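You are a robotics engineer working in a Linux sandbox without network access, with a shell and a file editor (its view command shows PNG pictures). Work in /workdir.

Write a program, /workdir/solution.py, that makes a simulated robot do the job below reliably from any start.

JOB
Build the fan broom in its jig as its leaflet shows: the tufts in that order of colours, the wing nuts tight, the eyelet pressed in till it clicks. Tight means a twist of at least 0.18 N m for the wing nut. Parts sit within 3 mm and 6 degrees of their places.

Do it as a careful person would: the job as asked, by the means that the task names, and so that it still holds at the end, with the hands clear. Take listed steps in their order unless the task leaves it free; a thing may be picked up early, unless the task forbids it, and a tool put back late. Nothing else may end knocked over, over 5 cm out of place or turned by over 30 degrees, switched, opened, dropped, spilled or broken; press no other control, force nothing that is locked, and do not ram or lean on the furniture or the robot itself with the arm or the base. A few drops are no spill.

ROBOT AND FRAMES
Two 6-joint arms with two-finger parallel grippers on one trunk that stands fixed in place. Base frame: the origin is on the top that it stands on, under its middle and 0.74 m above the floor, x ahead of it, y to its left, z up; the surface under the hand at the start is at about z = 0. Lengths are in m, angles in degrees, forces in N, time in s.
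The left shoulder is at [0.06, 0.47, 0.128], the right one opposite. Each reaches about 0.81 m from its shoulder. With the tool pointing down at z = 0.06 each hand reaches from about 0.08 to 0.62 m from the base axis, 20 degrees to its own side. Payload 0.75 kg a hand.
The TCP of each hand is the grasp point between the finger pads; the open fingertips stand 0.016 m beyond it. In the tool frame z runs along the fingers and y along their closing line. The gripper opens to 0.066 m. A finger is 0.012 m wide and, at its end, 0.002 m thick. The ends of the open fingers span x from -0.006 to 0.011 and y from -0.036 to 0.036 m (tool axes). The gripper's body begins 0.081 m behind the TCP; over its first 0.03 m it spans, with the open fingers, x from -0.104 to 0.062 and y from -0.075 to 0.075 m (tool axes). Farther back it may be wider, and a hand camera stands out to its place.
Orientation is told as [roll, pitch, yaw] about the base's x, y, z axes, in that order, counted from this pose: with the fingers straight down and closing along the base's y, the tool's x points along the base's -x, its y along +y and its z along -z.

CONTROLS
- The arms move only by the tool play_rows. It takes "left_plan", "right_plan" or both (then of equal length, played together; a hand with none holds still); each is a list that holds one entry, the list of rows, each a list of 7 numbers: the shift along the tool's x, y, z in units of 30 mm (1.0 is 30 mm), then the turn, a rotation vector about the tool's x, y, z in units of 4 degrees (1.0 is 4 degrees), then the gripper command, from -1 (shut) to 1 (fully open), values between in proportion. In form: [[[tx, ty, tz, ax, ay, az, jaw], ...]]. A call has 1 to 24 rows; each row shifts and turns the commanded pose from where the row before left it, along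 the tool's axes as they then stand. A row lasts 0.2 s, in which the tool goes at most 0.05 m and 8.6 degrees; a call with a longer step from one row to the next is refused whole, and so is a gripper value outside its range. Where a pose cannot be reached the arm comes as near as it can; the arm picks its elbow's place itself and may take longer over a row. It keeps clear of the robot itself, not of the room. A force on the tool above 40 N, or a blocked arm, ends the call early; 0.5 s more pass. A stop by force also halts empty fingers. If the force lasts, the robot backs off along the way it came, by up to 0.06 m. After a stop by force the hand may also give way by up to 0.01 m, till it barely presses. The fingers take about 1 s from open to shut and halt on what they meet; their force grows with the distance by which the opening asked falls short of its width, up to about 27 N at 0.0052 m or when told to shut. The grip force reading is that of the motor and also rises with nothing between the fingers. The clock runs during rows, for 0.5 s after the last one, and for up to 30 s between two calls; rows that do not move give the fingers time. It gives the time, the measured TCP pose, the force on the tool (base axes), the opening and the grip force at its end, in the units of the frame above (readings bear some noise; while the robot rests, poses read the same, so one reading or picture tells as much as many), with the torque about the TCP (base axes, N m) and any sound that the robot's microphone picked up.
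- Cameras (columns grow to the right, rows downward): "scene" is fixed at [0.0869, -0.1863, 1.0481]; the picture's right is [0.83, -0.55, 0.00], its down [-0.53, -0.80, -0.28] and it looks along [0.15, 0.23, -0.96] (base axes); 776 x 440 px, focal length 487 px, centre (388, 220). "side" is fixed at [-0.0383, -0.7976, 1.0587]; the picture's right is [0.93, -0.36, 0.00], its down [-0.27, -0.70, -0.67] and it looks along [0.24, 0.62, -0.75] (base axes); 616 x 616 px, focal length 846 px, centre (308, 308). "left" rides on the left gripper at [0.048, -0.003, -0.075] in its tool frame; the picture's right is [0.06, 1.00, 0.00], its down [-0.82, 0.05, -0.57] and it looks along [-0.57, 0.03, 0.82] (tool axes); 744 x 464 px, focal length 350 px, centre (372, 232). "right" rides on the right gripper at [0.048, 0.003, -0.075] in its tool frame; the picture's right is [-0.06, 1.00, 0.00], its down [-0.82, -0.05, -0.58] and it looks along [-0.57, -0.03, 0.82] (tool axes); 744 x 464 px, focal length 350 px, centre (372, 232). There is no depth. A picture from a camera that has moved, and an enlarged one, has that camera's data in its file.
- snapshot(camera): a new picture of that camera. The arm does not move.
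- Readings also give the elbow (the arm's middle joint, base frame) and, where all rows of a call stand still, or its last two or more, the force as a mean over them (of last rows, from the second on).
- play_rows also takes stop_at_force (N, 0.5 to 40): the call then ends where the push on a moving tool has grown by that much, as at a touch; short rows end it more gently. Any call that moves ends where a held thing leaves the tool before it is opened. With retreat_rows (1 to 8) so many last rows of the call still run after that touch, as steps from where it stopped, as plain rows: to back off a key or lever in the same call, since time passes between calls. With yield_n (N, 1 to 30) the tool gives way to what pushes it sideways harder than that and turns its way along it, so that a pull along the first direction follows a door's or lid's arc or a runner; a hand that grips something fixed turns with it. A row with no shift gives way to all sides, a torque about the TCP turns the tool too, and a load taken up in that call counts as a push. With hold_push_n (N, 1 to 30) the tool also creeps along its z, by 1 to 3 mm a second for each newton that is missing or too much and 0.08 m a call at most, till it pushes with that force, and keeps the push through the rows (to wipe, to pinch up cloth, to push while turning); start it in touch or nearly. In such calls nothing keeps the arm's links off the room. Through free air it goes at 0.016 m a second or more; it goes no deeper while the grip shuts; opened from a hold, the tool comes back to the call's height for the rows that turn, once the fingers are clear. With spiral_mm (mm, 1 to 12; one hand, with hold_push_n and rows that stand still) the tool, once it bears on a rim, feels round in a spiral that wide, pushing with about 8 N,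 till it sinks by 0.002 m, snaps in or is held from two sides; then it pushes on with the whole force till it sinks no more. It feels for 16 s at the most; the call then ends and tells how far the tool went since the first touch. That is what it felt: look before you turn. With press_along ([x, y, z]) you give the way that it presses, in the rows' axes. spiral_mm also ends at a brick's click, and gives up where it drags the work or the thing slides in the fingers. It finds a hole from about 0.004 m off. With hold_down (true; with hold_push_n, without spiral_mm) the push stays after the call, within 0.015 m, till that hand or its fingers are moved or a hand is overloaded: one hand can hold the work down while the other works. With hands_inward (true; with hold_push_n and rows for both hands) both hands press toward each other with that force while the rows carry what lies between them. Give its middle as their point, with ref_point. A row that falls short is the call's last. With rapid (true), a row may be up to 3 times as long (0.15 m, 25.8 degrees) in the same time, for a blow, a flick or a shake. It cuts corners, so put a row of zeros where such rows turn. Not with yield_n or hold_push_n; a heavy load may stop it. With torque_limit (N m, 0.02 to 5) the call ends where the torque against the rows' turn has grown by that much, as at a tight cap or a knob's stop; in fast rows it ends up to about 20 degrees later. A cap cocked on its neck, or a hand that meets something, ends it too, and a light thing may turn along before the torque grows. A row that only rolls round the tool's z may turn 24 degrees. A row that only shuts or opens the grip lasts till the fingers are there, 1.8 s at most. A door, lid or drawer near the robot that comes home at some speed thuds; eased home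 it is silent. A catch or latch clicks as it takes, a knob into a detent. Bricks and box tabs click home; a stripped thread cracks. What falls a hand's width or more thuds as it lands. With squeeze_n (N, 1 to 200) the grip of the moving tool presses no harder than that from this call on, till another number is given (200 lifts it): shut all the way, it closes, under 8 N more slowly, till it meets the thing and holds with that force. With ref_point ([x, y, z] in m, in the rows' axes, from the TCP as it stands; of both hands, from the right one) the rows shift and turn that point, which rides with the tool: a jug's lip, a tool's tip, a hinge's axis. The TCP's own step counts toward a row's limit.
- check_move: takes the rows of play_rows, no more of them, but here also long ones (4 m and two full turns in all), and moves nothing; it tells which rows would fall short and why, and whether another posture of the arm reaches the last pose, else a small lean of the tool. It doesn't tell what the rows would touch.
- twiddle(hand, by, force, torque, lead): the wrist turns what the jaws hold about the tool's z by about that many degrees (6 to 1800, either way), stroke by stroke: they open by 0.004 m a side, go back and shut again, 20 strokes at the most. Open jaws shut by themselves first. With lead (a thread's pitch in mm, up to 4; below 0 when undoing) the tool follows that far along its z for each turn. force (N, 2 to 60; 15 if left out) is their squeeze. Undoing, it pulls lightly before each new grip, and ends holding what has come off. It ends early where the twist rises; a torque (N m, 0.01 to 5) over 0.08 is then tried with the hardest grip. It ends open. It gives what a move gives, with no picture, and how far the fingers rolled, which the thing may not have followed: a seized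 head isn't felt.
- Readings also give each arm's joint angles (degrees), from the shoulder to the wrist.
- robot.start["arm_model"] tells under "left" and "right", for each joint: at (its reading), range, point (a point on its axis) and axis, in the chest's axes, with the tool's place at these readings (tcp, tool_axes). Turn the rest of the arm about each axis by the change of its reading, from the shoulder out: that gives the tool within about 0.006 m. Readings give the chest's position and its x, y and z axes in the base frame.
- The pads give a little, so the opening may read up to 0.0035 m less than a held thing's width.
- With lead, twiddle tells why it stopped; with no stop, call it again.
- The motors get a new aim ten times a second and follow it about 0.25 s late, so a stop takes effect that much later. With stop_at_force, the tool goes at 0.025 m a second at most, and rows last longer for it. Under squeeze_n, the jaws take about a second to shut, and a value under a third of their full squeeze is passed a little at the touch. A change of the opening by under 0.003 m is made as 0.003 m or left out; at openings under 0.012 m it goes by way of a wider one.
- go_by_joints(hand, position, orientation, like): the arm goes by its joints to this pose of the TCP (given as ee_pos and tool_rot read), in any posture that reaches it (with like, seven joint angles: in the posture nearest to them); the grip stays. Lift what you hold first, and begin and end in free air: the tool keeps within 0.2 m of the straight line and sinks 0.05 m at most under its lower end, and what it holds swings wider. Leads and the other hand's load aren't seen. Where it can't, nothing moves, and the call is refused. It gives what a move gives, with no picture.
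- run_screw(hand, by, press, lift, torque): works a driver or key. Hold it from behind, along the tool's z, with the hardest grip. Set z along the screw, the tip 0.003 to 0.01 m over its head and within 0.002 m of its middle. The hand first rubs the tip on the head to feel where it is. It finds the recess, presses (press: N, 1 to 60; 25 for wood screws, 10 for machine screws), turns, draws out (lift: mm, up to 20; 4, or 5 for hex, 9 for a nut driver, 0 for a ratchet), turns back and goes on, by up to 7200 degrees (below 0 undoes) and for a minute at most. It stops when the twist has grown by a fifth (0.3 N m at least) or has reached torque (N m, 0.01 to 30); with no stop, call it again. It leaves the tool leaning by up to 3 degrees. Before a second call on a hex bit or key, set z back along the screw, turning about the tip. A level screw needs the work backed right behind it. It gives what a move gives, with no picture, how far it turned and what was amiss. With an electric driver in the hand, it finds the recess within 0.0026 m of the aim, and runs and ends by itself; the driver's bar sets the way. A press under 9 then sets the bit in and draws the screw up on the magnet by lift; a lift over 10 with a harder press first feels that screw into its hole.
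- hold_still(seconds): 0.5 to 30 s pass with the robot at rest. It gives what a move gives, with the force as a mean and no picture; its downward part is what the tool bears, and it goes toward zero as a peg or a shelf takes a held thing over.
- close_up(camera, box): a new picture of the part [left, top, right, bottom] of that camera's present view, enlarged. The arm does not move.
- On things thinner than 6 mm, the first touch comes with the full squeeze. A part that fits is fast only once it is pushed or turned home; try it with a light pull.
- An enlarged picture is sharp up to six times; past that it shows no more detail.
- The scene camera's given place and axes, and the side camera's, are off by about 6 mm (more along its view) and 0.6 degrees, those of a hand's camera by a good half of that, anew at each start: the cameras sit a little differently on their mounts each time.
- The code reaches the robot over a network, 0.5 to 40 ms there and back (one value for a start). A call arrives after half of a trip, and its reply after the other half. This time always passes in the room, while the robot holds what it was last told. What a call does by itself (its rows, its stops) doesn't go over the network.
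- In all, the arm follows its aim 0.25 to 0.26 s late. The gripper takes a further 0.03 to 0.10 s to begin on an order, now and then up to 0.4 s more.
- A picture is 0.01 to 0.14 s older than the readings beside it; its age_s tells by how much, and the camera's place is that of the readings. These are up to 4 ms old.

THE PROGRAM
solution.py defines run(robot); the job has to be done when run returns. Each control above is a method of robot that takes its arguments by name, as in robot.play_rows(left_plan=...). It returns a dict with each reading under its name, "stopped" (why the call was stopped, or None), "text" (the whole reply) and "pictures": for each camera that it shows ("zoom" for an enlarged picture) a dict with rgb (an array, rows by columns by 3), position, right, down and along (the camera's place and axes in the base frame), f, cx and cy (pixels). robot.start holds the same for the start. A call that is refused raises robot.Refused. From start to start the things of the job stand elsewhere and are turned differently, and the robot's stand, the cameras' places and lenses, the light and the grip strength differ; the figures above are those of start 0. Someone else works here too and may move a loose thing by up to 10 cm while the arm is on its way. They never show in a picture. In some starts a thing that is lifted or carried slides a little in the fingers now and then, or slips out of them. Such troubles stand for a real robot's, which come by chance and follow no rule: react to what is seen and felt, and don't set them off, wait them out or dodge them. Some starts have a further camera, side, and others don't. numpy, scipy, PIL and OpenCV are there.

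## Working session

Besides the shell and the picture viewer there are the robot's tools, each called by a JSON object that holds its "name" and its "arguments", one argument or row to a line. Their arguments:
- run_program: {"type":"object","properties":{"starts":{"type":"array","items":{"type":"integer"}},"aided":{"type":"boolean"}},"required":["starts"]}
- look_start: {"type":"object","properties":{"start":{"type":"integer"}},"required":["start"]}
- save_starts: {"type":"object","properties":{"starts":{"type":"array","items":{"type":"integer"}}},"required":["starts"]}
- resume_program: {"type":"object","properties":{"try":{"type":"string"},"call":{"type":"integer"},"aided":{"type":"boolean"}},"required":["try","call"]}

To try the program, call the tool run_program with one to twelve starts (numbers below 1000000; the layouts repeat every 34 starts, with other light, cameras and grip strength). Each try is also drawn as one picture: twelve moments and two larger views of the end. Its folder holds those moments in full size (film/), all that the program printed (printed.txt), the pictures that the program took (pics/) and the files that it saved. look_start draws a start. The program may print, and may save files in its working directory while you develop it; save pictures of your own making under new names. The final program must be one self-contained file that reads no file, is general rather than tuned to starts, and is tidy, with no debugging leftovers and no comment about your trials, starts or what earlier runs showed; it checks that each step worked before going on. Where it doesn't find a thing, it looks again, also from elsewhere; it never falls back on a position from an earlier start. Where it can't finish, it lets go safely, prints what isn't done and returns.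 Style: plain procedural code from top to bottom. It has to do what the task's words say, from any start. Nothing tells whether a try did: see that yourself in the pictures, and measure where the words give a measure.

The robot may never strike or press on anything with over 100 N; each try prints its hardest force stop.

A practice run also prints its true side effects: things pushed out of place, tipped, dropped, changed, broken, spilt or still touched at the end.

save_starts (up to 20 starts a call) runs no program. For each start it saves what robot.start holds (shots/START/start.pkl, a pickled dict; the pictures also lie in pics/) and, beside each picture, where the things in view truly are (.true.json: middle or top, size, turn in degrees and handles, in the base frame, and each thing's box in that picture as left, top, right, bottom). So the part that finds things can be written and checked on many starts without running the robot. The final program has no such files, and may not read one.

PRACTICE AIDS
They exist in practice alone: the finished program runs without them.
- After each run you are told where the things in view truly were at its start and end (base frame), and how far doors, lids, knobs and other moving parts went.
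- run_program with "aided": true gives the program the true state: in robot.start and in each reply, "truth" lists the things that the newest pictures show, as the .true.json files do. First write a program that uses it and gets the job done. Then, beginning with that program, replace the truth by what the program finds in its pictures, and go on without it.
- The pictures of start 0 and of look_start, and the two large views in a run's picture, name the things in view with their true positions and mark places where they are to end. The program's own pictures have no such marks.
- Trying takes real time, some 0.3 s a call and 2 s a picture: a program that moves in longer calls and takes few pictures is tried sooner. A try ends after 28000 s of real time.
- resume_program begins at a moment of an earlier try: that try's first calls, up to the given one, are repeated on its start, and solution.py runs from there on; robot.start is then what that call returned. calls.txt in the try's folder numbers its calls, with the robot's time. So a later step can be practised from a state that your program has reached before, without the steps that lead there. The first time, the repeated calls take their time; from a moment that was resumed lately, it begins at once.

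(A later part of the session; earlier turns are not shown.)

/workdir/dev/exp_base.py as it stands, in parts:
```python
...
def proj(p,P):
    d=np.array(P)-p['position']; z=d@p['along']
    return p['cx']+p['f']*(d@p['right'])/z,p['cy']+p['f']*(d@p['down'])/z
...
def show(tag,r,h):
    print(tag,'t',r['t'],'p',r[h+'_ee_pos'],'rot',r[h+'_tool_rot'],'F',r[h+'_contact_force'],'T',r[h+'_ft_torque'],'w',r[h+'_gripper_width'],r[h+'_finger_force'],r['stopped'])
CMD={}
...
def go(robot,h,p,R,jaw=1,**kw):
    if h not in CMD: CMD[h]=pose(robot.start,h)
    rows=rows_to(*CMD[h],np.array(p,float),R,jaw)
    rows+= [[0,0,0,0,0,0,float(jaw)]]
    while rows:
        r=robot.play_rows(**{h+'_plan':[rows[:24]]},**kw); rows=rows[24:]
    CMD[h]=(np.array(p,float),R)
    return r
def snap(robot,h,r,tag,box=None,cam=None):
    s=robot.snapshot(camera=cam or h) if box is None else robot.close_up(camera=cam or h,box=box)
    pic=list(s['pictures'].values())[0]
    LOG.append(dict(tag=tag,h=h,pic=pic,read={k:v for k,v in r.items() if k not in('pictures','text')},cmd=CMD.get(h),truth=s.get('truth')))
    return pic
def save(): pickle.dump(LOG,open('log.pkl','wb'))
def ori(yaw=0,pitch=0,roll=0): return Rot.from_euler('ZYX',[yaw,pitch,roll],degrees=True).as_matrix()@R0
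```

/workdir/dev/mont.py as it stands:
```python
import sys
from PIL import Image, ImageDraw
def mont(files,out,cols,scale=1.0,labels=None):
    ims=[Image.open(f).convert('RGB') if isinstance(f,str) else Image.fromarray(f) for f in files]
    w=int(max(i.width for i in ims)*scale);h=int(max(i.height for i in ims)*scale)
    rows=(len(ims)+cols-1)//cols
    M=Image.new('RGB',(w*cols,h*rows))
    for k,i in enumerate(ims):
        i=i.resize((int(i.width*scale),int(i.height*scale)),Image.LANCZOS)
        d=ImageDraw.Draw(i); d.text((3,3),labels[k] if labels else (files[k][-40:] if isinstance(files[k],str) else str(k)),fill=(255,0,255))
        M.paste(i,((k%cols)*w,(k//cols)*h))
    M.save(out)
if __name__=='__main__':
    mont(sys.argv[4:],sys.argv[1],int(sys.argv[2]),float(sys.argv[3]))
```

View /workdir/viz/a.png

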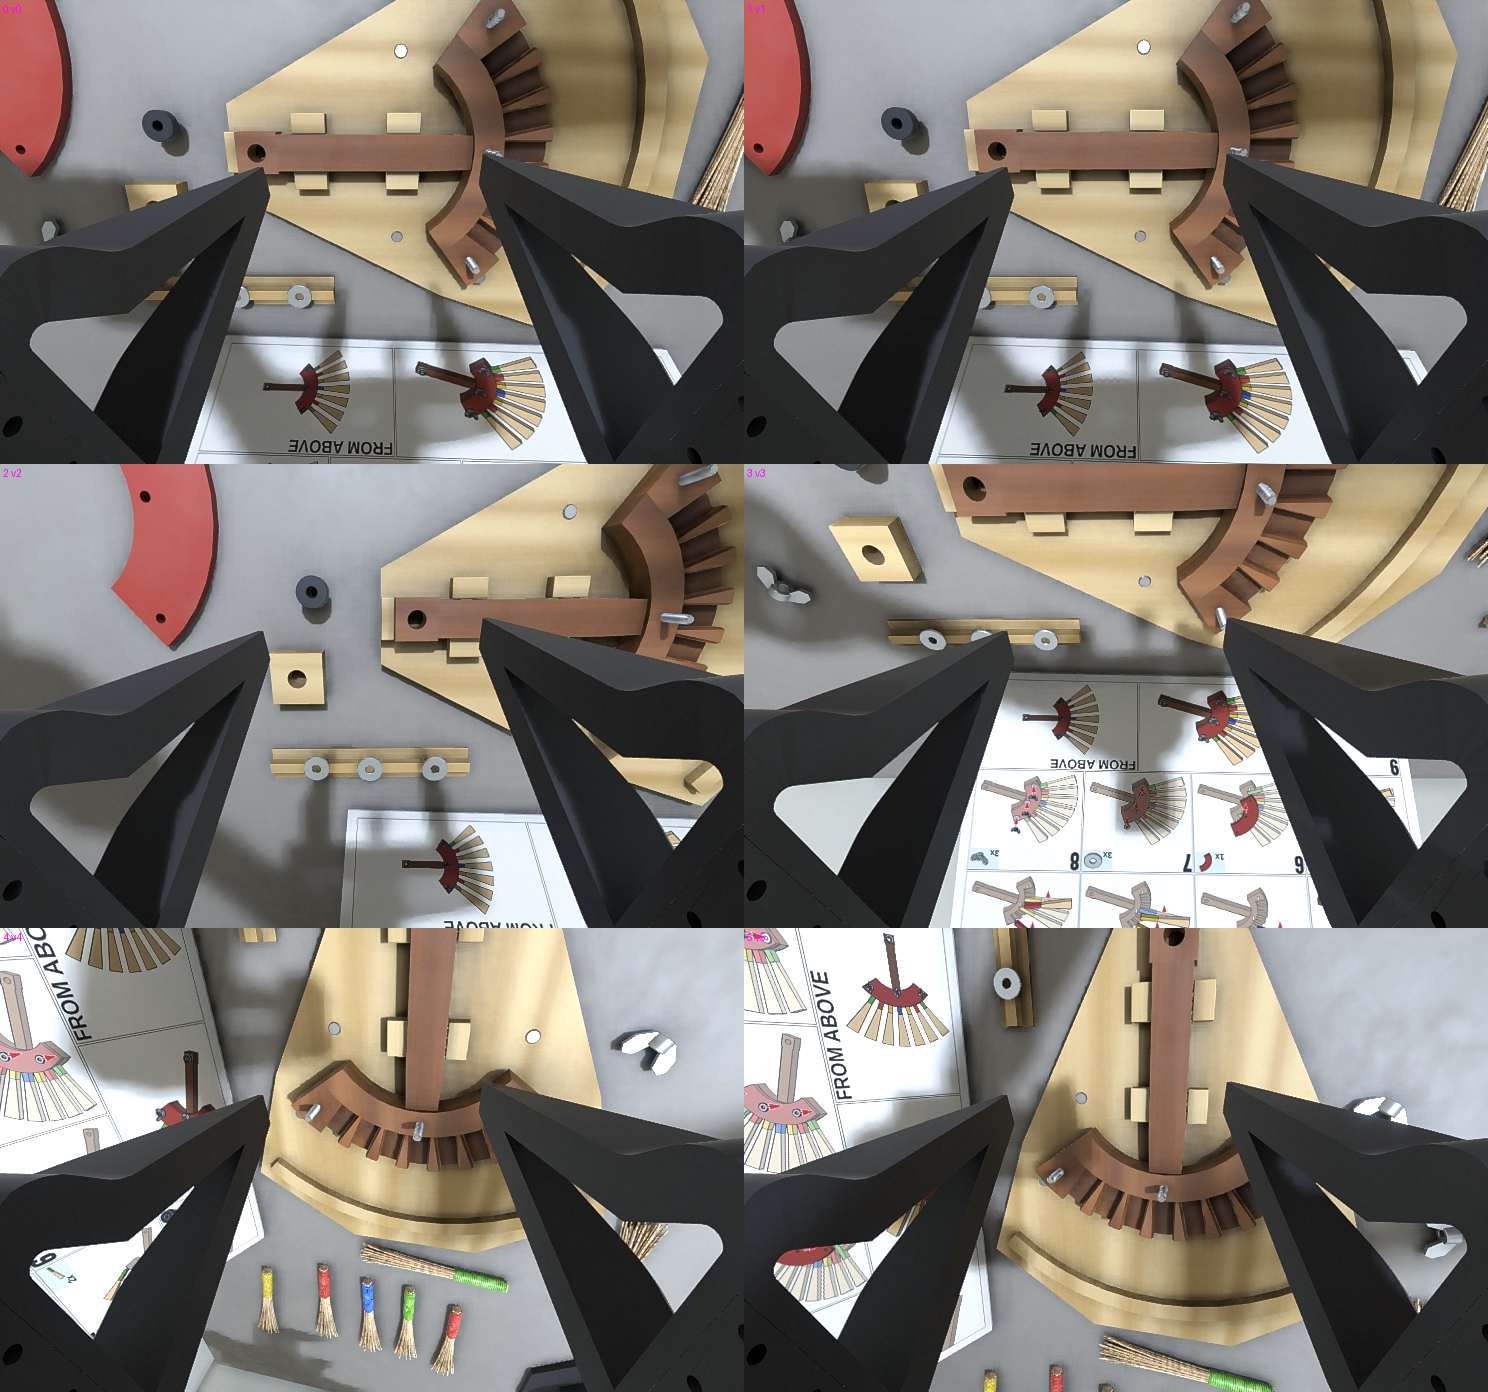

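View /workdir/viz/e.png

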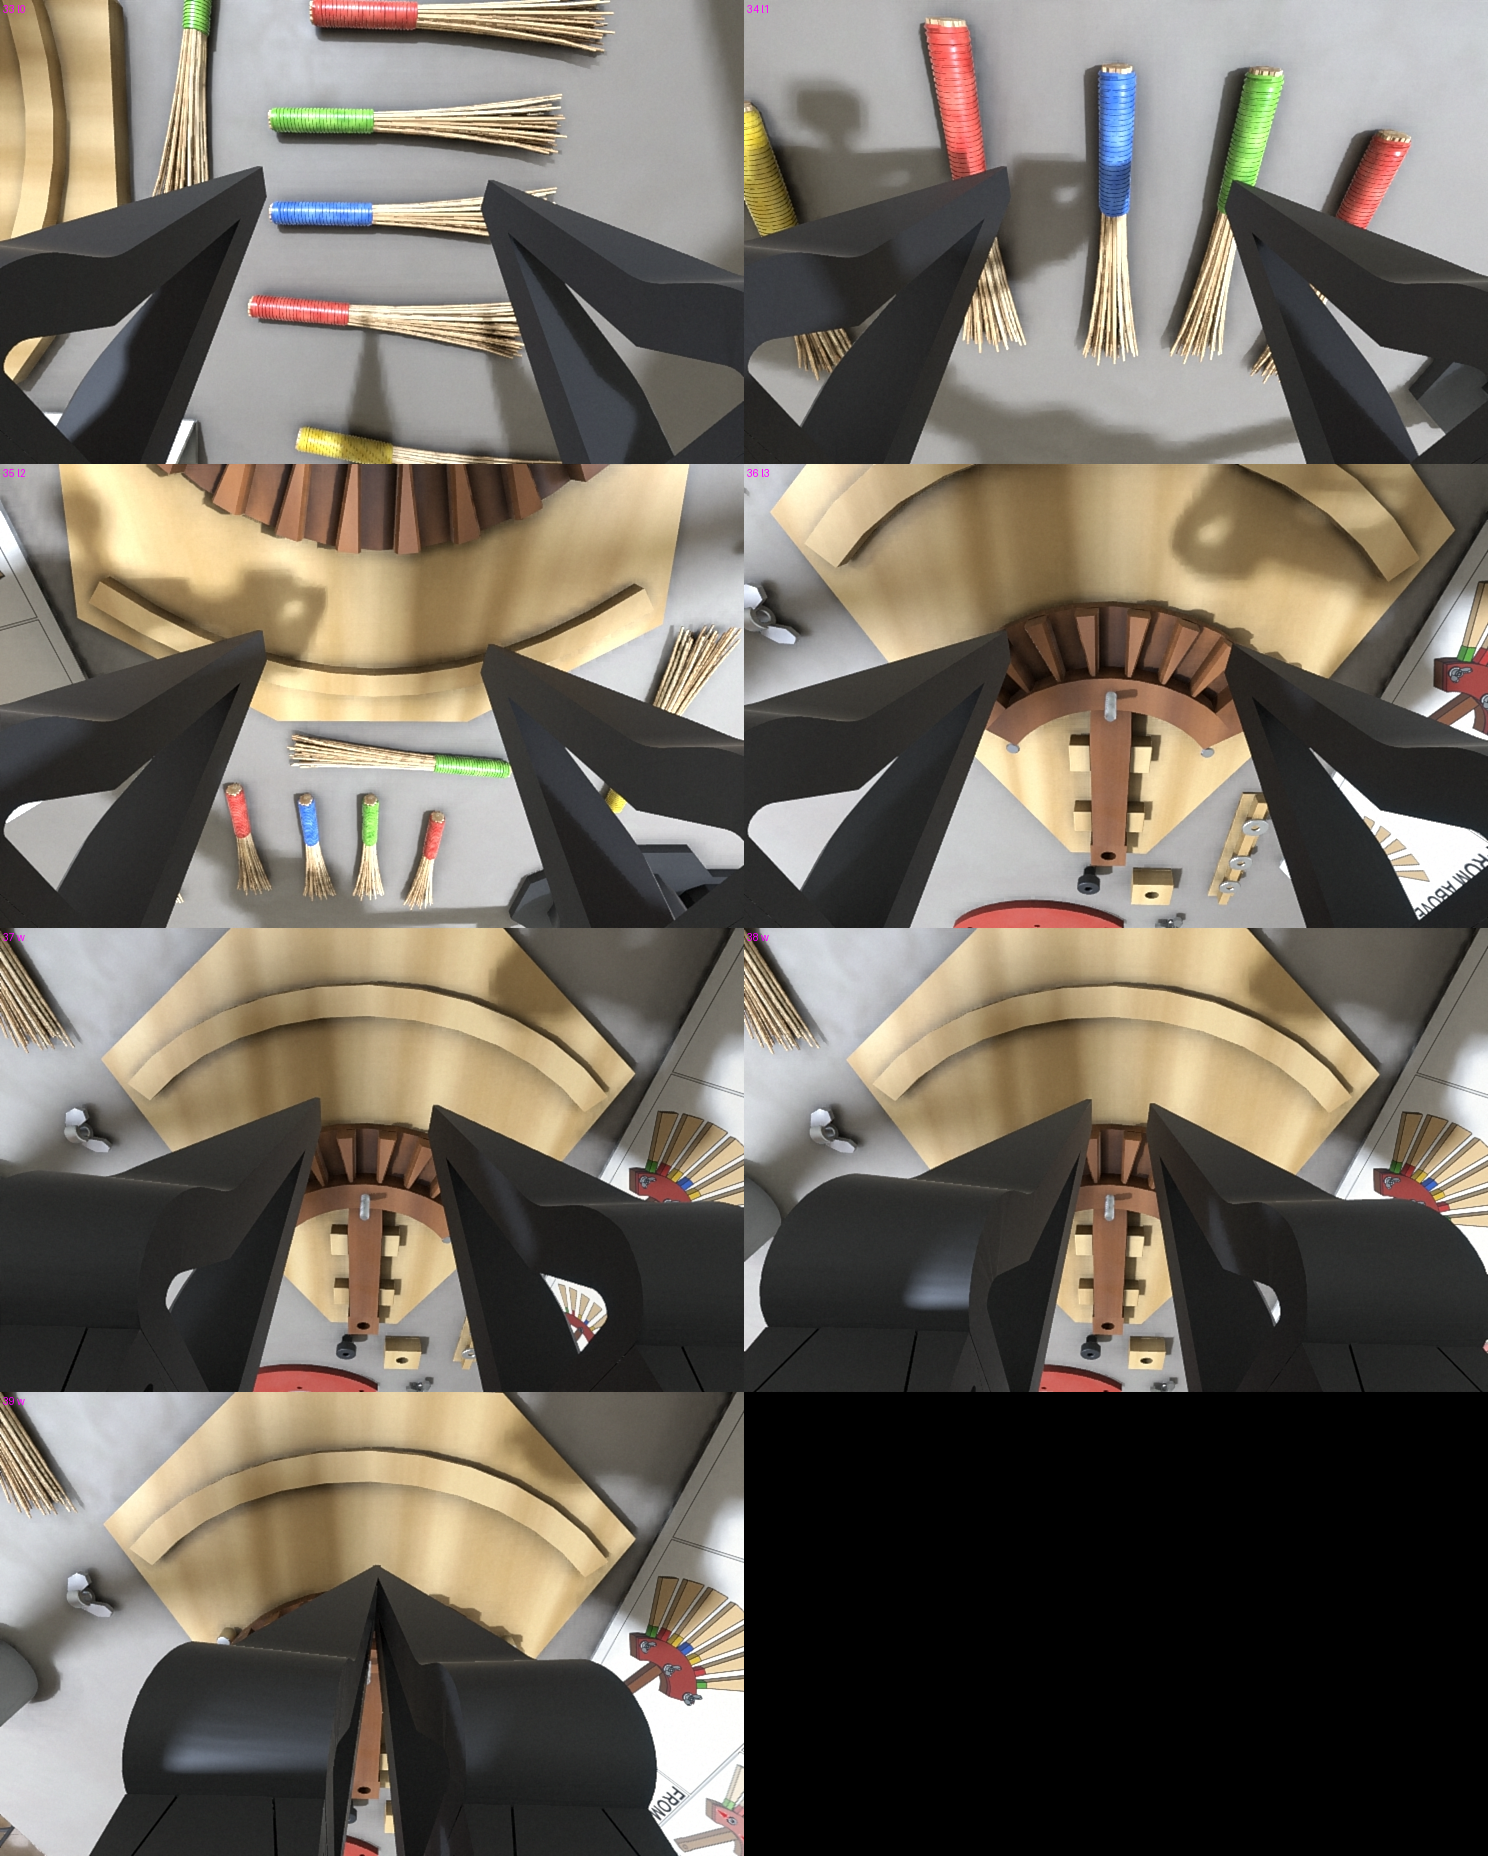

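```bash
cd /workdir; cat > dev/util.py <<'E'
import numpy as np, cv2, pickle, glob, json
from PIL import Image
def lastrun(k=-1): return sorted(glob.glob('/workdir/runs/*/'))[k]
def project(p,P):
    d=np.asarray(P,float)-p['position']; z=d@p['along']
    return np.stack([p['cx']+p['f']*(d@p['right'])/z,p['cy']+p['f']*(d@p['down'])/z],-1)
def ortho(p,x0,x1,y0,y1,z,res):
    X,Y=np.meshgrid(np.arange(x0,x1,res),np.arange(y1,y0,-res))
    uv=project(p,np.stack([X,Y,np.full_like(X,z)],-1)).astype(np.float32)-0.5
    return cv2.remap(p['rgb'],uv[...,0],uv[...,1],cv2.INTER_CUBIC)
def loadpic(f):
    p={k:(np.array(v) if isinstance(v,list) else v) for k,v in json.load(open(f[:-4]+'.json')).items()}
    p['rgb']=np.array(Image.open(f).convert('RGB')); return p
def grid(im,x0,y1,res,step=0.01):
    im=im.copy();h,w=im.shape[:2]
    for i in range(int(w*res/step)+1):
        u=int(i*step/res); cv2.line(im,(u,0),(u,8),(255,0,255),1)
        if i%2==0: cv2.putText(im,'%d'%round((x0+i*step)*1000),(u-10,22),0,0.4,(255,0,255))
    for i in range(int(h*res/step)+1):
        u=int(i*step/res); cv2.line(im,(0,u),(8,u),(255,0,255),1)
        if i%2==0: cv2.putText(im,'%d'%round((y1-i*step)*1000),(10,u+4),0,0.4,(255,0,255))
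    return im
E
python3 - <<'E'
import sys; sys.path.insert(0,'/workdir/dev')
from util import *
L=pickle.load(open('/workdir/runs/006_start0/log.pkl','rb'))
im=ortho(L[29]['pic'],0.2,0.48,-0.16,0.11,0.033,0.00025)
Image.fromarray(grid(im,0.2,0.11,0.00025)).save('/workdir/viz/a.png')
E
```

```text
(no output)
```

View /workdir/viz/a.png

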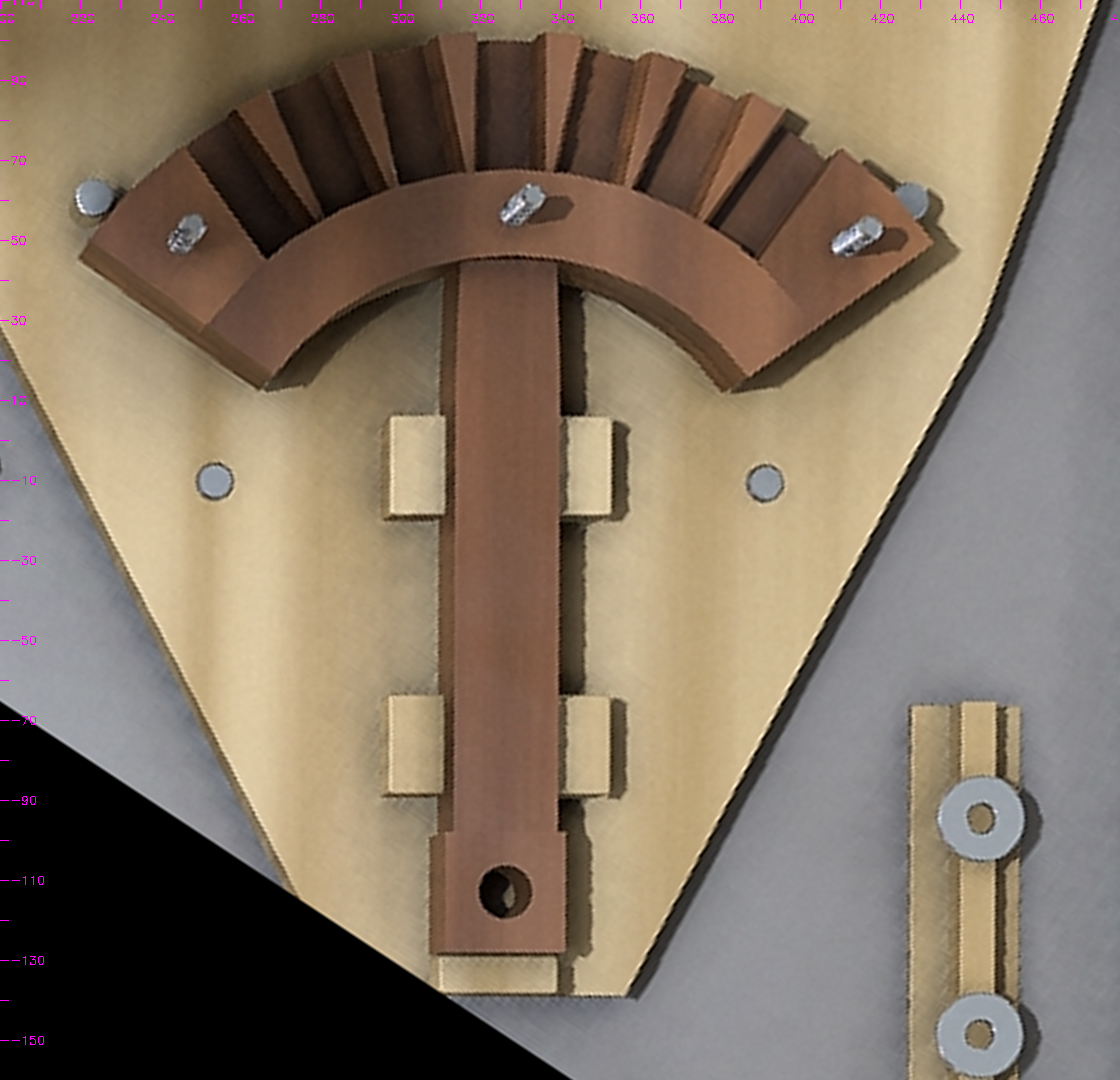

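```bash
cd /workdir; cat > dev/kin.py <<'E'
import numpy as np
from scipy.spatial.transform import Rotation as Rot
R0=np.diag([-1.,1,-1])
SIGN={'right':1,'left':-1}
def Rz(a): c,s=np.cos(np.radians(a)),np.sin(np.radians(a)); return np.array([[c,-s,0],[s,c,0],[0,0,1]])
def Ry(a): c,s=np.cos(np.radians(a)),np.sin(np.radians(a)); return np.array([[c,0,s],[0,1,0],[-s,0,c]])
def Rx(a): c,s=np.cos(np.radians(a)),np.sin(np.radians(a)); return np.array([[1,0,0],[0,c,-s],[0,s,c]])
def shoulder(h): return np.array([0.06,-0.47*SIGN[h],0.128])
def fk(h,q):
    s=SIGN[h]; A=Rz(s*q[0]); B=A@Ry(q[1]+q[2])
    R=B@Rz(s*q[3])@Ry(q[4])@Rz(s*q[5])
    return shoulder(h)+A@Ry(q[1])@[0.06,0,0.3]+B[:,2]*0.3+R[:,2]*0.1997,R
def ik(h,p,R):
    s=SIGN[h]; w=p-R[:,2]*0.1997-shoulder(h); d=np.linalg.norm(w); L=np.hypot(.06,.3)
    if d>L+0.3: return None
    az=np.degrees(np.arctan2(w[1],w[0])); up=np.degrees(np.arctan2(np.hypot(w[0],w[1]),w[2]))
    q2=up-np.degrees(np.arccos((L*L+d*d-.09)/(2*L*d)))-np.degrees(np.arctan2(.06,.3))
    fore=up+np.degrees(np.arccos((.09+d*d-L*L)/(.6*d)))
    M=(Rz(az)@Ry(fore)).T@R
    return np.array([s*az,q2,fore-q2,s*np.degrees(np.arctan2(M[1,2],M[0,2])),np.degrees(np.arccos(np.clip(M[2,2],-1,1))),s*np.degrees(np.arctan2(M[2,1],-M[2,0]))])
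def jac(h,q):
    p,R=fk(h,q); J=np.zeros((6,6))
    for j in range(6):
        q2=np.array(q,float); q2[j]+=1e-4; p2,R2=fk(h,q2)
        J[:,j]=np.r_[p2-p,Rot.from_matrix(R2@R.T).as_rotvec()]/np.radians(1e-4)
    return J
E
cat dev/exp_base.py dev/kin.py > solution.py; cat >> solution.py <<'E'
def ok(h,p,R):
    q=ik(h,np.array(p,float),R)
    return q is not None and q[2]>26 and q[4]<122 and abs(q[5])<170 and q[1]<67
def sync(robot,h,p):
    r=robot.go_by_joints(hand=h,position=list(p),orientation=[0,0,0]); CMD[h]=(np.array(p,float),R0); show('sync',r,h); rec(r,h,'sync')
MOV=[]
def rec(r,h,tag): MOV.append(dict(tag=tag,h=h,read={k:v for k,v in r.items() if k not in('pictures','text','truth')},cmd=CMD[h]))
def run(robot):
    rng=np.random.default_rng(0)
    O=np.array([0.385,-0.09,0])
    go(robot,'left',[0.3,0.42,0.25],ori())
    for h in ('right','left'):
        sync(robot,h,[0.3,-0.15*SIGN[h],0.2])
        n=0
        while n<14:
            yaw=rng.uniform(-100,140) if h=='right' else rng.uniform(-140,100)
            R=ori(yaw,rng.uniform(-25,25),rng.uniform(-15,15)); look=O+[rng.uniform(-.05,.03),rng.uniform(0.0,.1),0.03]
            d=R@np.array([-0.3,0,0.95]); cam=look-d*rng.uniform(0.18,0.27); p=cam-R@[0.048,0,-0.075]
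            if not ok(h,p,R) or p[2]<0.12 or p[0]>0.42 or p[0]<0.2: continue
            p0,R0_=CMD[h]; rv=Rot.from_matrix(R0_.T@R).as_rotvec()
            if not all(ok(h,p0+(p-p0)*t,R0_@Rot.from_rotvec(rv*t).as_matrix()) for t in np.linspace(0,1,40)): continue
            r=go(robot,h,p,R); rec(r,h,'big'); snap(robot,h,r,'v'); n+=1
            if n%5==0:
                q=ik(h,p,R)
                for k in range(12):
                    q=q+np.array([1,1,1,1,1,1])*(0.35 if k<4 else -0.35)*np.array([1,1,-1,2,2,3])
                    r=go(robot,h,*fk(h,q)); rec(r,h,'small')
                    if k%2: snap(robot,h,r,'s')
        r=go(robot,h,[0.3,-0.2*SIGN[h],0.2],ori())
        if h=='right':
            for tag,P,RR in (('nut',[0.127,-0.144,0.007],[ori(90,30),ori(90,0),ori(60,-20)]),('nut',[0.125,-0.24,0.007],[ori(68,30),ori(68,-25),ori(158,0)]),('eye',[0.435,-0.304,0.011],[ori(0,30),ori(0,-20)]),('wash',[0.51,-0.265,0.013],[ori(0,0),ori(0,-20)]),('clamp',[0.273,-0.304,0.06],[ori(100,30),ori(100,10),ori(10,20)])):
                for R in RR:
                    p=np.array(P)+[0,0,0.06]
                    if not ok(h,p,R): print('skip',tag); continue
                    r=go(robot,h,p,R); rec(r,h,'big'); show(tag,r,h); pic=snap(robot,h,r,tag)
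                    u,v=proj(pic,P); u=np.clip(u,130,600);v=np.clip(v,80,380)
                    if tag!='clamp': snap(robot,h,r,tag+'z',[int(u-112),int(v-70),int(u+112),int(v+70)])
        r=go(robot,h,[0.3,-0.4*SIGN[h],0.25],ori())
    save(); pickle.dump(MOV,open('mov.pkl','wb'))
E
```

```text
(no output)
```

{"name": "run_program", "arguments": {
  "starts": [2]
}}

```text
start 2: the program ran to its end; ended at 192 s after 175 calls; force stops 0; side effects: none; picture: runs/007_start2/film.png
truly, at the start (base frame, m): green bound tuft middle [0.165, -0.012, 0.007], turned 71.0 degrees; red bound tuft middle [0.493, 0.324, 0.007], turned -90.0 degrees; yellow bound tuft middle [0.097, 0.236, 0.007], turned 90.0 degrees; blue bound tuft middle [0.433, 0.265, 0.007], turned -90.0 degrees; yellow bound tuft middle [0.625, 0.323, 0.007], turned 162.0 degrees; red bound tuft middle [0.246, 0.441, 0.007], turned -149.0 degrees; green bound tuft middle [0.302, 0.213, 0.007], turned -22.0 degrees; clamp bar middle [0.273, -0.304, 0.005], turned -78.0 degrees; washer middle [0.51, -0.155, 0.013], turned -90.0 degrees; washer middle [0.51, -0.21, 0.013], turned -90.0 degrees; washer middle [0.51, -0.265, 0.013], turned -90.0 degrees; wing nut middle [0.125, -0.24, 0.007], turned 68.0 degrees; wing nut middle [0.547, -0.071, 0.007], turned 90.0 degrees; wing nut middle [0.127, -0.144, 0.007], turned -175.0 degrees; hanging eyelet middle [0.435, -0.304, 0.011], turned 136.0 degrees; broom stock middle [0.385, -0.075, 0.033], turned -90.0 degrees
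truly, at the end (base frame, m): green bound tuft middle [0.165, -0.012, 0.007], turned 71.0 degrees; red bound tuft middle [0.493, 0.324, 0.007], turned -90.0 degrees; yellow bound tuft middle [0.097, 0.236, 0.007], turned 90.0 degrees; blue bound tuft middle [0.433, 0.265, 0.007], turned -90.0 degrees; yellow bound tuft middle [0.625, 0.323, 0.007], turned 162.0 degrees; red bound tuft middle [0.246, 0.441, 0.007], turned -149.0 degrees; green bound tuft middle [0.302, 0.213, 0.007], turned -22.0 degrees; clamp bar middle [0.273, -0.304, 0.005], turned -78.0 degrees; washer middle [0.51, -0.155, 0.013], turned -90.0 degrees; washer middle [0.51, -0.21, 0.013], turned -90.0 degrees; washer middle [0.51, -0.265, 0.013], turned -90.0 degrees; wing nut middle [0.125, -0.24, 0.007], turned 68.0 degrees; wing nut middle [0.547, -0.071, 0.007], turned 90.0 degrees; wing nut middle [0.127, -0.144, 0.007], turned -175.0 degrees; hanging eyelet middle [0.435, -0.304, 0.011], turned 136.0 degrees; top flange middle [0.375, -0.69, 0.009], turned -90.0 degrees
sync t 3.8 p [0.3017, -0.1501, 0.1894] rot [-1.3, 1.2, 0.1] F [7.6, 9.8, 2.5] T [-0.21, 0.12, 0.0] w 0.0659 0.0 None
nut t 76.4 p [0.1264, -0.1479, 0.062] rot [-0.1, 30.5, 89.2] F [-1.5, -7.8, -0.2] T [0.06, 0.05, -0.07] w 0.0659 0.1 None
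nut t 78.3 p [0.1251, -0.1452, 0.0579] rot [0.1, 1.4, 89.9] F [1.4, 9.0, -0.5] T [-0.25, -0.01, 0.02] w 0.0659 0.1 None
nut t 80.3 p [0.1272, -0.1448, 0.0599] rot [-0.2, -18.8, 59.8] F [0.7, 9.0, -0.8] T [-0.22, 0.08, -0.1] w 0.0659 0.1 None
nut t 83.0 p [0.124, -0.2426, 0.0628] rot [-0.5, 30.4, 67.6] F [-2.6, -5.3, -0.4] T [0.23, -0.15, 0.0] w 0.0659 0.1 None
nut t 85.8 p [0.1242, -0.241, 0.0623] rot [0.1, -24.2, 67.2] F [2.0, 6.7, 1.5] T [-0.21, 0.08, -0.09] w 0.0659 0.1 None
nut t 89.9 p [0.1241, -0.2441, 0.0624] rot [0.5, -0.1, 157.2] F [-0.8, -5.2, -1.6] T [0.21, -0.02, -0.03] w 0.0659 0.1 None
eye t 96.7 p [0.4314, -0.3066, 0.0632] rot [-0.6, 30.7, -0.2] F [-10.2, -4.1, -0.3] T [0.02, -0.3, -0.03] w 0.0659 0.0 None
eye t 99.3 p [0.4323, -0.3059, 0.0594] rot [-0.8, -18.5, -0.3] F [9.0, 3.6, -1.4] T [-0.04, 0.21, -0.08] w 0.0659 0.0 None
wash t 101.0 p [0.5034, -0.2671, 0.0645] rot [-0.5, 0.9, -0.3] F [-10.0, -3.7, -1.7] T [0.05, -0.33, 0.0] w 0.0659 0.0 None
wash t 102.6 p [0.5058, -0.2675, 0.0562] rot [-1.0, -18.2, 0.0] F [11.2, 5.7, -2.0] T [-0.07, 0.25, -0.06] w 0.0659 0.1 None
clamp t 107.3 p [0.2731, -0.3037, 0.1138] rot [0.6, 30.3, 99.5] F [5.4, 7.1, -1.9] T [0.27, -0.05, 0.05] w 0.0659 0.0 None
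clamp t 108.8 p [0.2722, -0.3043, 0.1154] rot [0.7, 10.8, 99.7] F [5.3, 5.4, 0.4] T [-0.26, 0.14, -0.03] w 0.0659 0.1 None
clamp t 112.8 p [0.2702, -0.3054, 0.1156] rot [-0.3, 20.4, 10.0] F [-4.2, -2.3, -0.4] T [0.06, -0.23, -0.01] w 0.0659 0.0 None
sync t 116.4 p [0.2975, 0.1531, 0.1942] rot [0.9, 1.0, -0.3] F [-4.7, 6.7, -2.1] T [0.13, 0.21, -0.02] w 0.0659 0.0 None
```

```bash
cd /workdir; D=$(ls -d runs/*/ | tail -1); cat ${D}printed.txt | cut -c1-200; python3 - <<E
import pickle,sys
sys.path.insert(0,'dev')
from mont import mont
from kin import *
L=pickle.load(open('${D}log.pkl','rb'))
Z=[(i,l) for i,l in enumerate(L) if l['tag'].endswith('z')]
mont([l['pic']['rgb'] for i,l in Z],f'viz/a.png',3,0.75,[f"{i} {l['tag']}" for i,l in Z])
M=pickle.load(open('${D}mov.pkl','rb'))
np.set_printoptions(precision=2,suppress=True,linewidth=200)
for m in M[:36]:
    h=m['h'];r=m['read'];p=np.array(r[h+'_ee_pos']);R=Rot.from_euler('xyz',r[h+'_tool_rot'],degrees=True).as_matrix()@R0
    q=ik(h,p,R);qc=ik(h,*m['cmd']);qr=np.delete(r[h+'_joint angles'],2)
    tau=jac(h,q).T@np.r_[r[h+'_contact_force'],r[h+'_ft_torque']]
    print(m['tag'],'%.2f'%np.abs(q-qr).max(),qc-q,tau)
E
```

```text
sync t 3.8 p [0.3017, -0.1501, 0.1894] rot [-1.3, 1.2, 0.1] F [7.6, 9.8, 2.5] T [-0.21, 0.12, 0.0] w 0.0659 0.0 None
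nut t 76.4 p [0.1264, -0.1479, 0.062] rot [-0.1, 30.5, 89.2] F [-1.5, -7.8, -0.2] T [0.06, 0.05, -0.07] w 0.0659 0.1 None
nut t 78.3 p [0.1251, -0.1452, 0.0579] rot [0.1, 1.4, 89.9] F [1.4, 9.0, -0.5] T [-0.25, -0.01, 0.02] w 0.0659 0.1 None
nut t 80.3 p [0.1272, -0.1448, 0.0599] rot [-0.2, -18.8, 59.8] F [0.7, 9.0, -0.8] T [-0.22, 0.08, -0.1] w 0.0659 0.1 None
nut t 83.0 p [0.124, -0.2426, 0.0628] rot [-0.5, 30.4, 67.6] F [-2.6, -5.3, -0.4] T [0.23, -0.15, 0.0] w 0.0659 0.1 None
nut t 85.8 p [0.1242, -0.241, 0.0623] rot [0.1, -24.2, 67.2] F [2.0, 6.7, 1.5] T [-0.21, 0.08, -0.09] w 0.0659 0.1 None
nut t 89.9 p [0.1241, -0.2441, 0.0624] rot [0.5, -0.1, 157.2] F [-0.8, -5.2, -1.6] T [0.21, -0.02, -0.03] w 0.0659 0.1 None
eye t 96.7 p [0.4314, -0.3066, 0.0632] rot [-0.6, 30.7, -0.2] F [-10.2, -4.1, -0.3] T [0.02, -0.3, -0.03] w 0.0659 0.0 None
eye t 99.3 p [0.4323, -0.3059, 0.0594] rot [-0.8, -18.5, -0.3] F [9.0, 3.6, -1.4] T [-0.04, 0.21, -0.08] w 0.0659 0.0 None
wash t 101.0 p [0.5034, -0.2671, 0.0645] rot [-0.5, 0.9, -0.3] F [-10.0, -3.7, -1.7] T [0.05, -0.33, 0.0] w 0.0659 0.0 None
wash t 102.6 p [0.5058, -0.2675, 0.0562] rot [-1.0, -18.2, 0.0] F [11.2, 5.7, -2.0] T [-0.07, 0.25, -0.06] w 0.0659 0.1 None
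clamp t 107.3 p [0.2731, -0.3037, 0.1138] rot [0.6, 30.3, 99.5] F [5.4, 7.1, -1.9] T [0.27, -0.05, 0.05] w 0.0659 0.0 None
clamp t 108.8 p [0.2722, -0.3043, 0.1154] rot [0.7, 10.8, 99.7] F [5.3, 5.4, 0.4] T [-0.26, 0.14, -0.03] w 0.0659 0.1 None
clamp t 112.8 p [0.2702, -0.3054, 0.1156] rot [-0.3, 20.4, 10.0] F [-4.2, -2.3, -0.4] T [0.06, -0.23, -0.01] w 0.0659 0.0 None
sync t 116.4 p [0.2975, 0.1531, 0.1942] rot [0.9, 1.0, -0.3] F [-4.7, 6.7, -2.1] T [0.13, 0.21, -0.02] w 0.0659 0.0 None
sync 0.13 [ 0.29 -1.52  0.01 -0.17 -0.24  0.41] [-0.06 -0.   -3.28 -0.06 -2.22  0.  ]
big 0.13 [ 0.06 -0.27 -0.89 -0.2  -0.22 -0.19] [-0.63  1.21  3.34  0.26  2.07  0.  ]
big 0.16 [ 0.04 -0.06 -1.28  0.4   0.43 -0.21] [ 0.61  1.14  3.42 -0.55  2.21  0.01]
big 0.27 [ 0.33 -0.14 -1.21 -0.11  0.32  0.45] [ 0.59  1.93  4.03 -0.24  2.76 -0.01]
big 0.17 [ 0.15 -2.15  0.02 -0.52 -0.1   0.56] [ 0.61 -0.92 -4.    0.02 -2.83  0.05]
big 0.14 [ 0.07 -1.95  0.15 -0.2   0.13  0.42] [ 0.47 -0.03 -3.47 -0.01 -3.02 -0.01]
small 0.19 [ 0.25 -1.57 -0.26  0.12  0.35  0.4 ] [-0.04  0.33 -1.75 -0.16 -1.74 -0.02]
small 0.24 [ 0.17 -1.2  -0.55  0.04  0.05  0.12] [-0.27  1.61  2.1  -0.11  0.76 -0.03]
small 0.07 [ 0.15 -0.92 -0.7   0.13  0.31  0.21] [-0.16  1.38  1.5  -0.11  0.35 -0.06]
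small 0.07 [ 0.15 -0.56 -0.61  0.14 -0.    0.34] [-0.28  1.06  2.94 -0.17  1.72 -0.04]
small 0.21 [-0.16 -0.83 -0.37 -0.15 -0.16 -0.34] [ 0.49 -0.92 -1.47  0.24 -0.58 -0.01]
small 0.17 [ 0.04 -1.23  0.02 -0.44 -0.39 -0.01] [ 0.36 -0.39 -1.98  0.19 -1.25  0.03]
small 0.14 [-0.17 -1.58 -0.11 -0.1  -0.3  -0.54] [ 0.33 -0.5  -3.21  0.1  -2.24  0.03]
small 0.17 [-0.04 -1.75 -0.08 -0.34 -0.46 -0.22] [ 0.19 -0.42 -3.78  0.05 -2.73  0.04]
small 0.22 [ 0.01 -1.73 -0.18 -0.51 -0.18 -0.04] [ 0.09 -0.18 -3.14  0.01 -2.32  0.03]
small 0.16 [-0.13 -1.83 -0.17 -0.15 -0.25 -0.05] [ 0.34  0.51 -1.89  0.17 -1.69  0.04]
small 0.10 [ 0.   -1.68 -0.21 -0.36 -0.23 -0.19] [ 0.9  -0.28 -3.68  0.28 -2.68  0.02]
small 0.17 [ 0.19 -1.69 -0.28 -0.4  -0.15  0.26] [ 0.48 -0.02 -3.07  0.15 -2.34  0.05]
big 0.13 [ 0.22 -1.33 -0.05 -0.17 -0.34  0.23] [-0.85 -0.82 -3.1  -0.19 -1.85 -0.05]
big 0.08 [ 0.23 -0.35 -0.65 -0.55  0.19 -0.13] [-0.5  -0.15  1.16  0.08  0.94  0.06]
big 0.16 [ 0.09 -0.42 -1.01 -0.43  0.32 -0.49] [-1.24  1.78  3.86  0.21  2.98  0.03]
big 0.34 [ 0.14 -1.61 -0.88  0.16  0.12  0.44] [-1.93 -0.82 -3.85 -0.19 -3.89  0.06]
big 0.28 [-0.23 -1.71  0.55 -0.1  -0.45 -0.44] [-0.27 -0.08 -0.54  0.04 -0.63 -0.02]
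small 0.26 [ 0.14 -1.31 -0.78  0.35  0.4   0.02] [-0.16  1.04  0.36 -0.2  -0.39  0.04]
small 0.20 [ 0.16 -1.02 -0.77  0.28  0.32  0.19] [ 0.54  2.37  2.61 -0.27  1.36 -0.  ]
small 0.21 [ 0.28 -0.65 -0.93  0.08  0.53 -0.04] [-0.04  1.69  2.54 -0.43  1.75  0.04]
small 0.16 [ 0.17 -0.57 -0.53  0.28  0.14 -0.06] [ 0.23  1.86  3.59 -0.41  2.99 -0.  ]
small 0.27 [ 0.02 -0.98 -0.29 -0.08 -0.2  -0.35] [0.84 0.96 1.38 0.24 0.96 0.01]
small 0.11 [ 0.07 -1.38 -0.16 -0.27 -0.25 -0.07] [-0.57 -1.4  -3.15  0.18 -2.68 -0.01]
small 0.18 [ 0.01 -1.67 -0.8  -0.08  0.2   0.  ] [-0.2   0.41 -1.3  -0.04 -1.93  0.03]
small 0.08 [ 0.18 -1.97 -0.34 -0.11 -0.41 -0.14] [-0.51 -0.48 -2.9   0.12 -2.97 -0.03]
small 0.32 [ 0.28 -1.73 -0.54 -0.32 -0.19  0.04] [-0.71 -1.49 -4.25  0.18 -3.86 -0.02]
small 0.11 [ 0.2  -1.62 -0.88 -0.44  0.23  0.13] [-0.75 -1.57 -4.41  0.19 -3.96  0.04]
small 0.13 [ 0.17 -1.91 -0.56 -0.29 -0.42  0.05] [ 0.03  0.07 -1.65  0.23 -1.88  0.01]
small 0.44 [ 0.04 -2.01 -0.52 -0.13 -0.36 -0.47] [ 0.42  1.67  0.38  0.2  -0.57  0.  ]
big 0.15 [ 0.24 -1.69 -0.18  0.02 -0.24  0.2 ] [-0.28  0.17 -3.26  0.26 -2.24 -0.06]
```

View /workdir/viz/a.png

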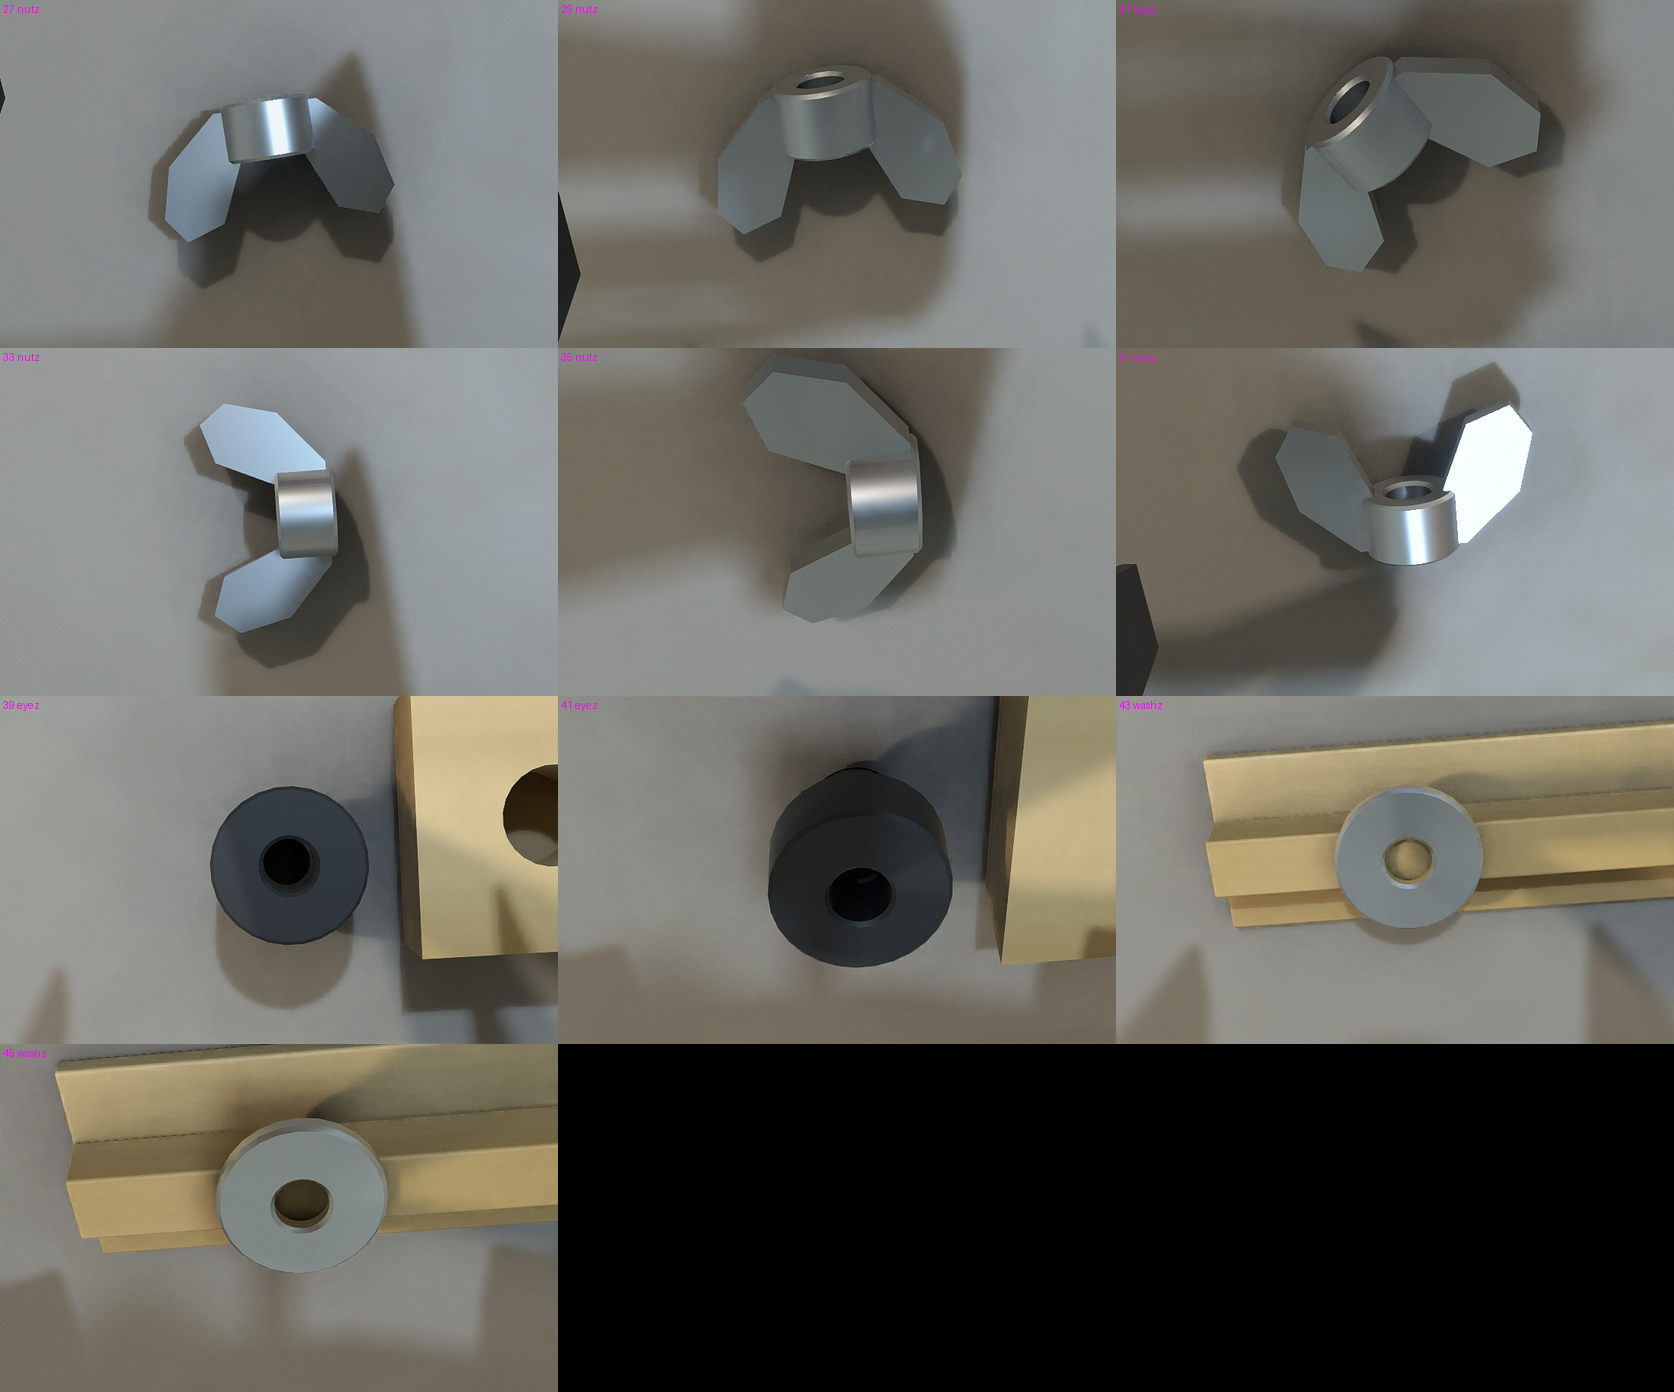

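```bash
cd /workdir; python3 - <<'E'
import sys; sys.path.insert(0,'/workdir/dev')
from util import *
p=loadpic('runs/004_start0/pics/008_zoom.png')
p['position']=p['position']+[0.008-0.335,-0.011+0.04,0]
im=grid(ortho(p,-0.19,0.19,-0.13,0.27,0.012,0.0005),-0.19,0.27,0.0005)
L=pickle.load(open('/workdir/runs/007_start2/log.pkl','rb'))
print([(i,l['tag']) for i,l in enumerate(L) if l['tag']=='clamp'])
im2=L[46]['pic']['rgb']
M=np.zeros((800,760+744,3),np.uint8); M[:im.shape[0],:im.shape[1]]=im[:800,:760]; M[:464,760:]=im2; M[464:,760:]=L[47]['pic']['rgb'][:336]
Image.fromarray(M).save('/workdir/viz/a.png')
E
```

```text
[(46, 'clamp'), (47, 'clamp'), (48, 'clamp')]
```

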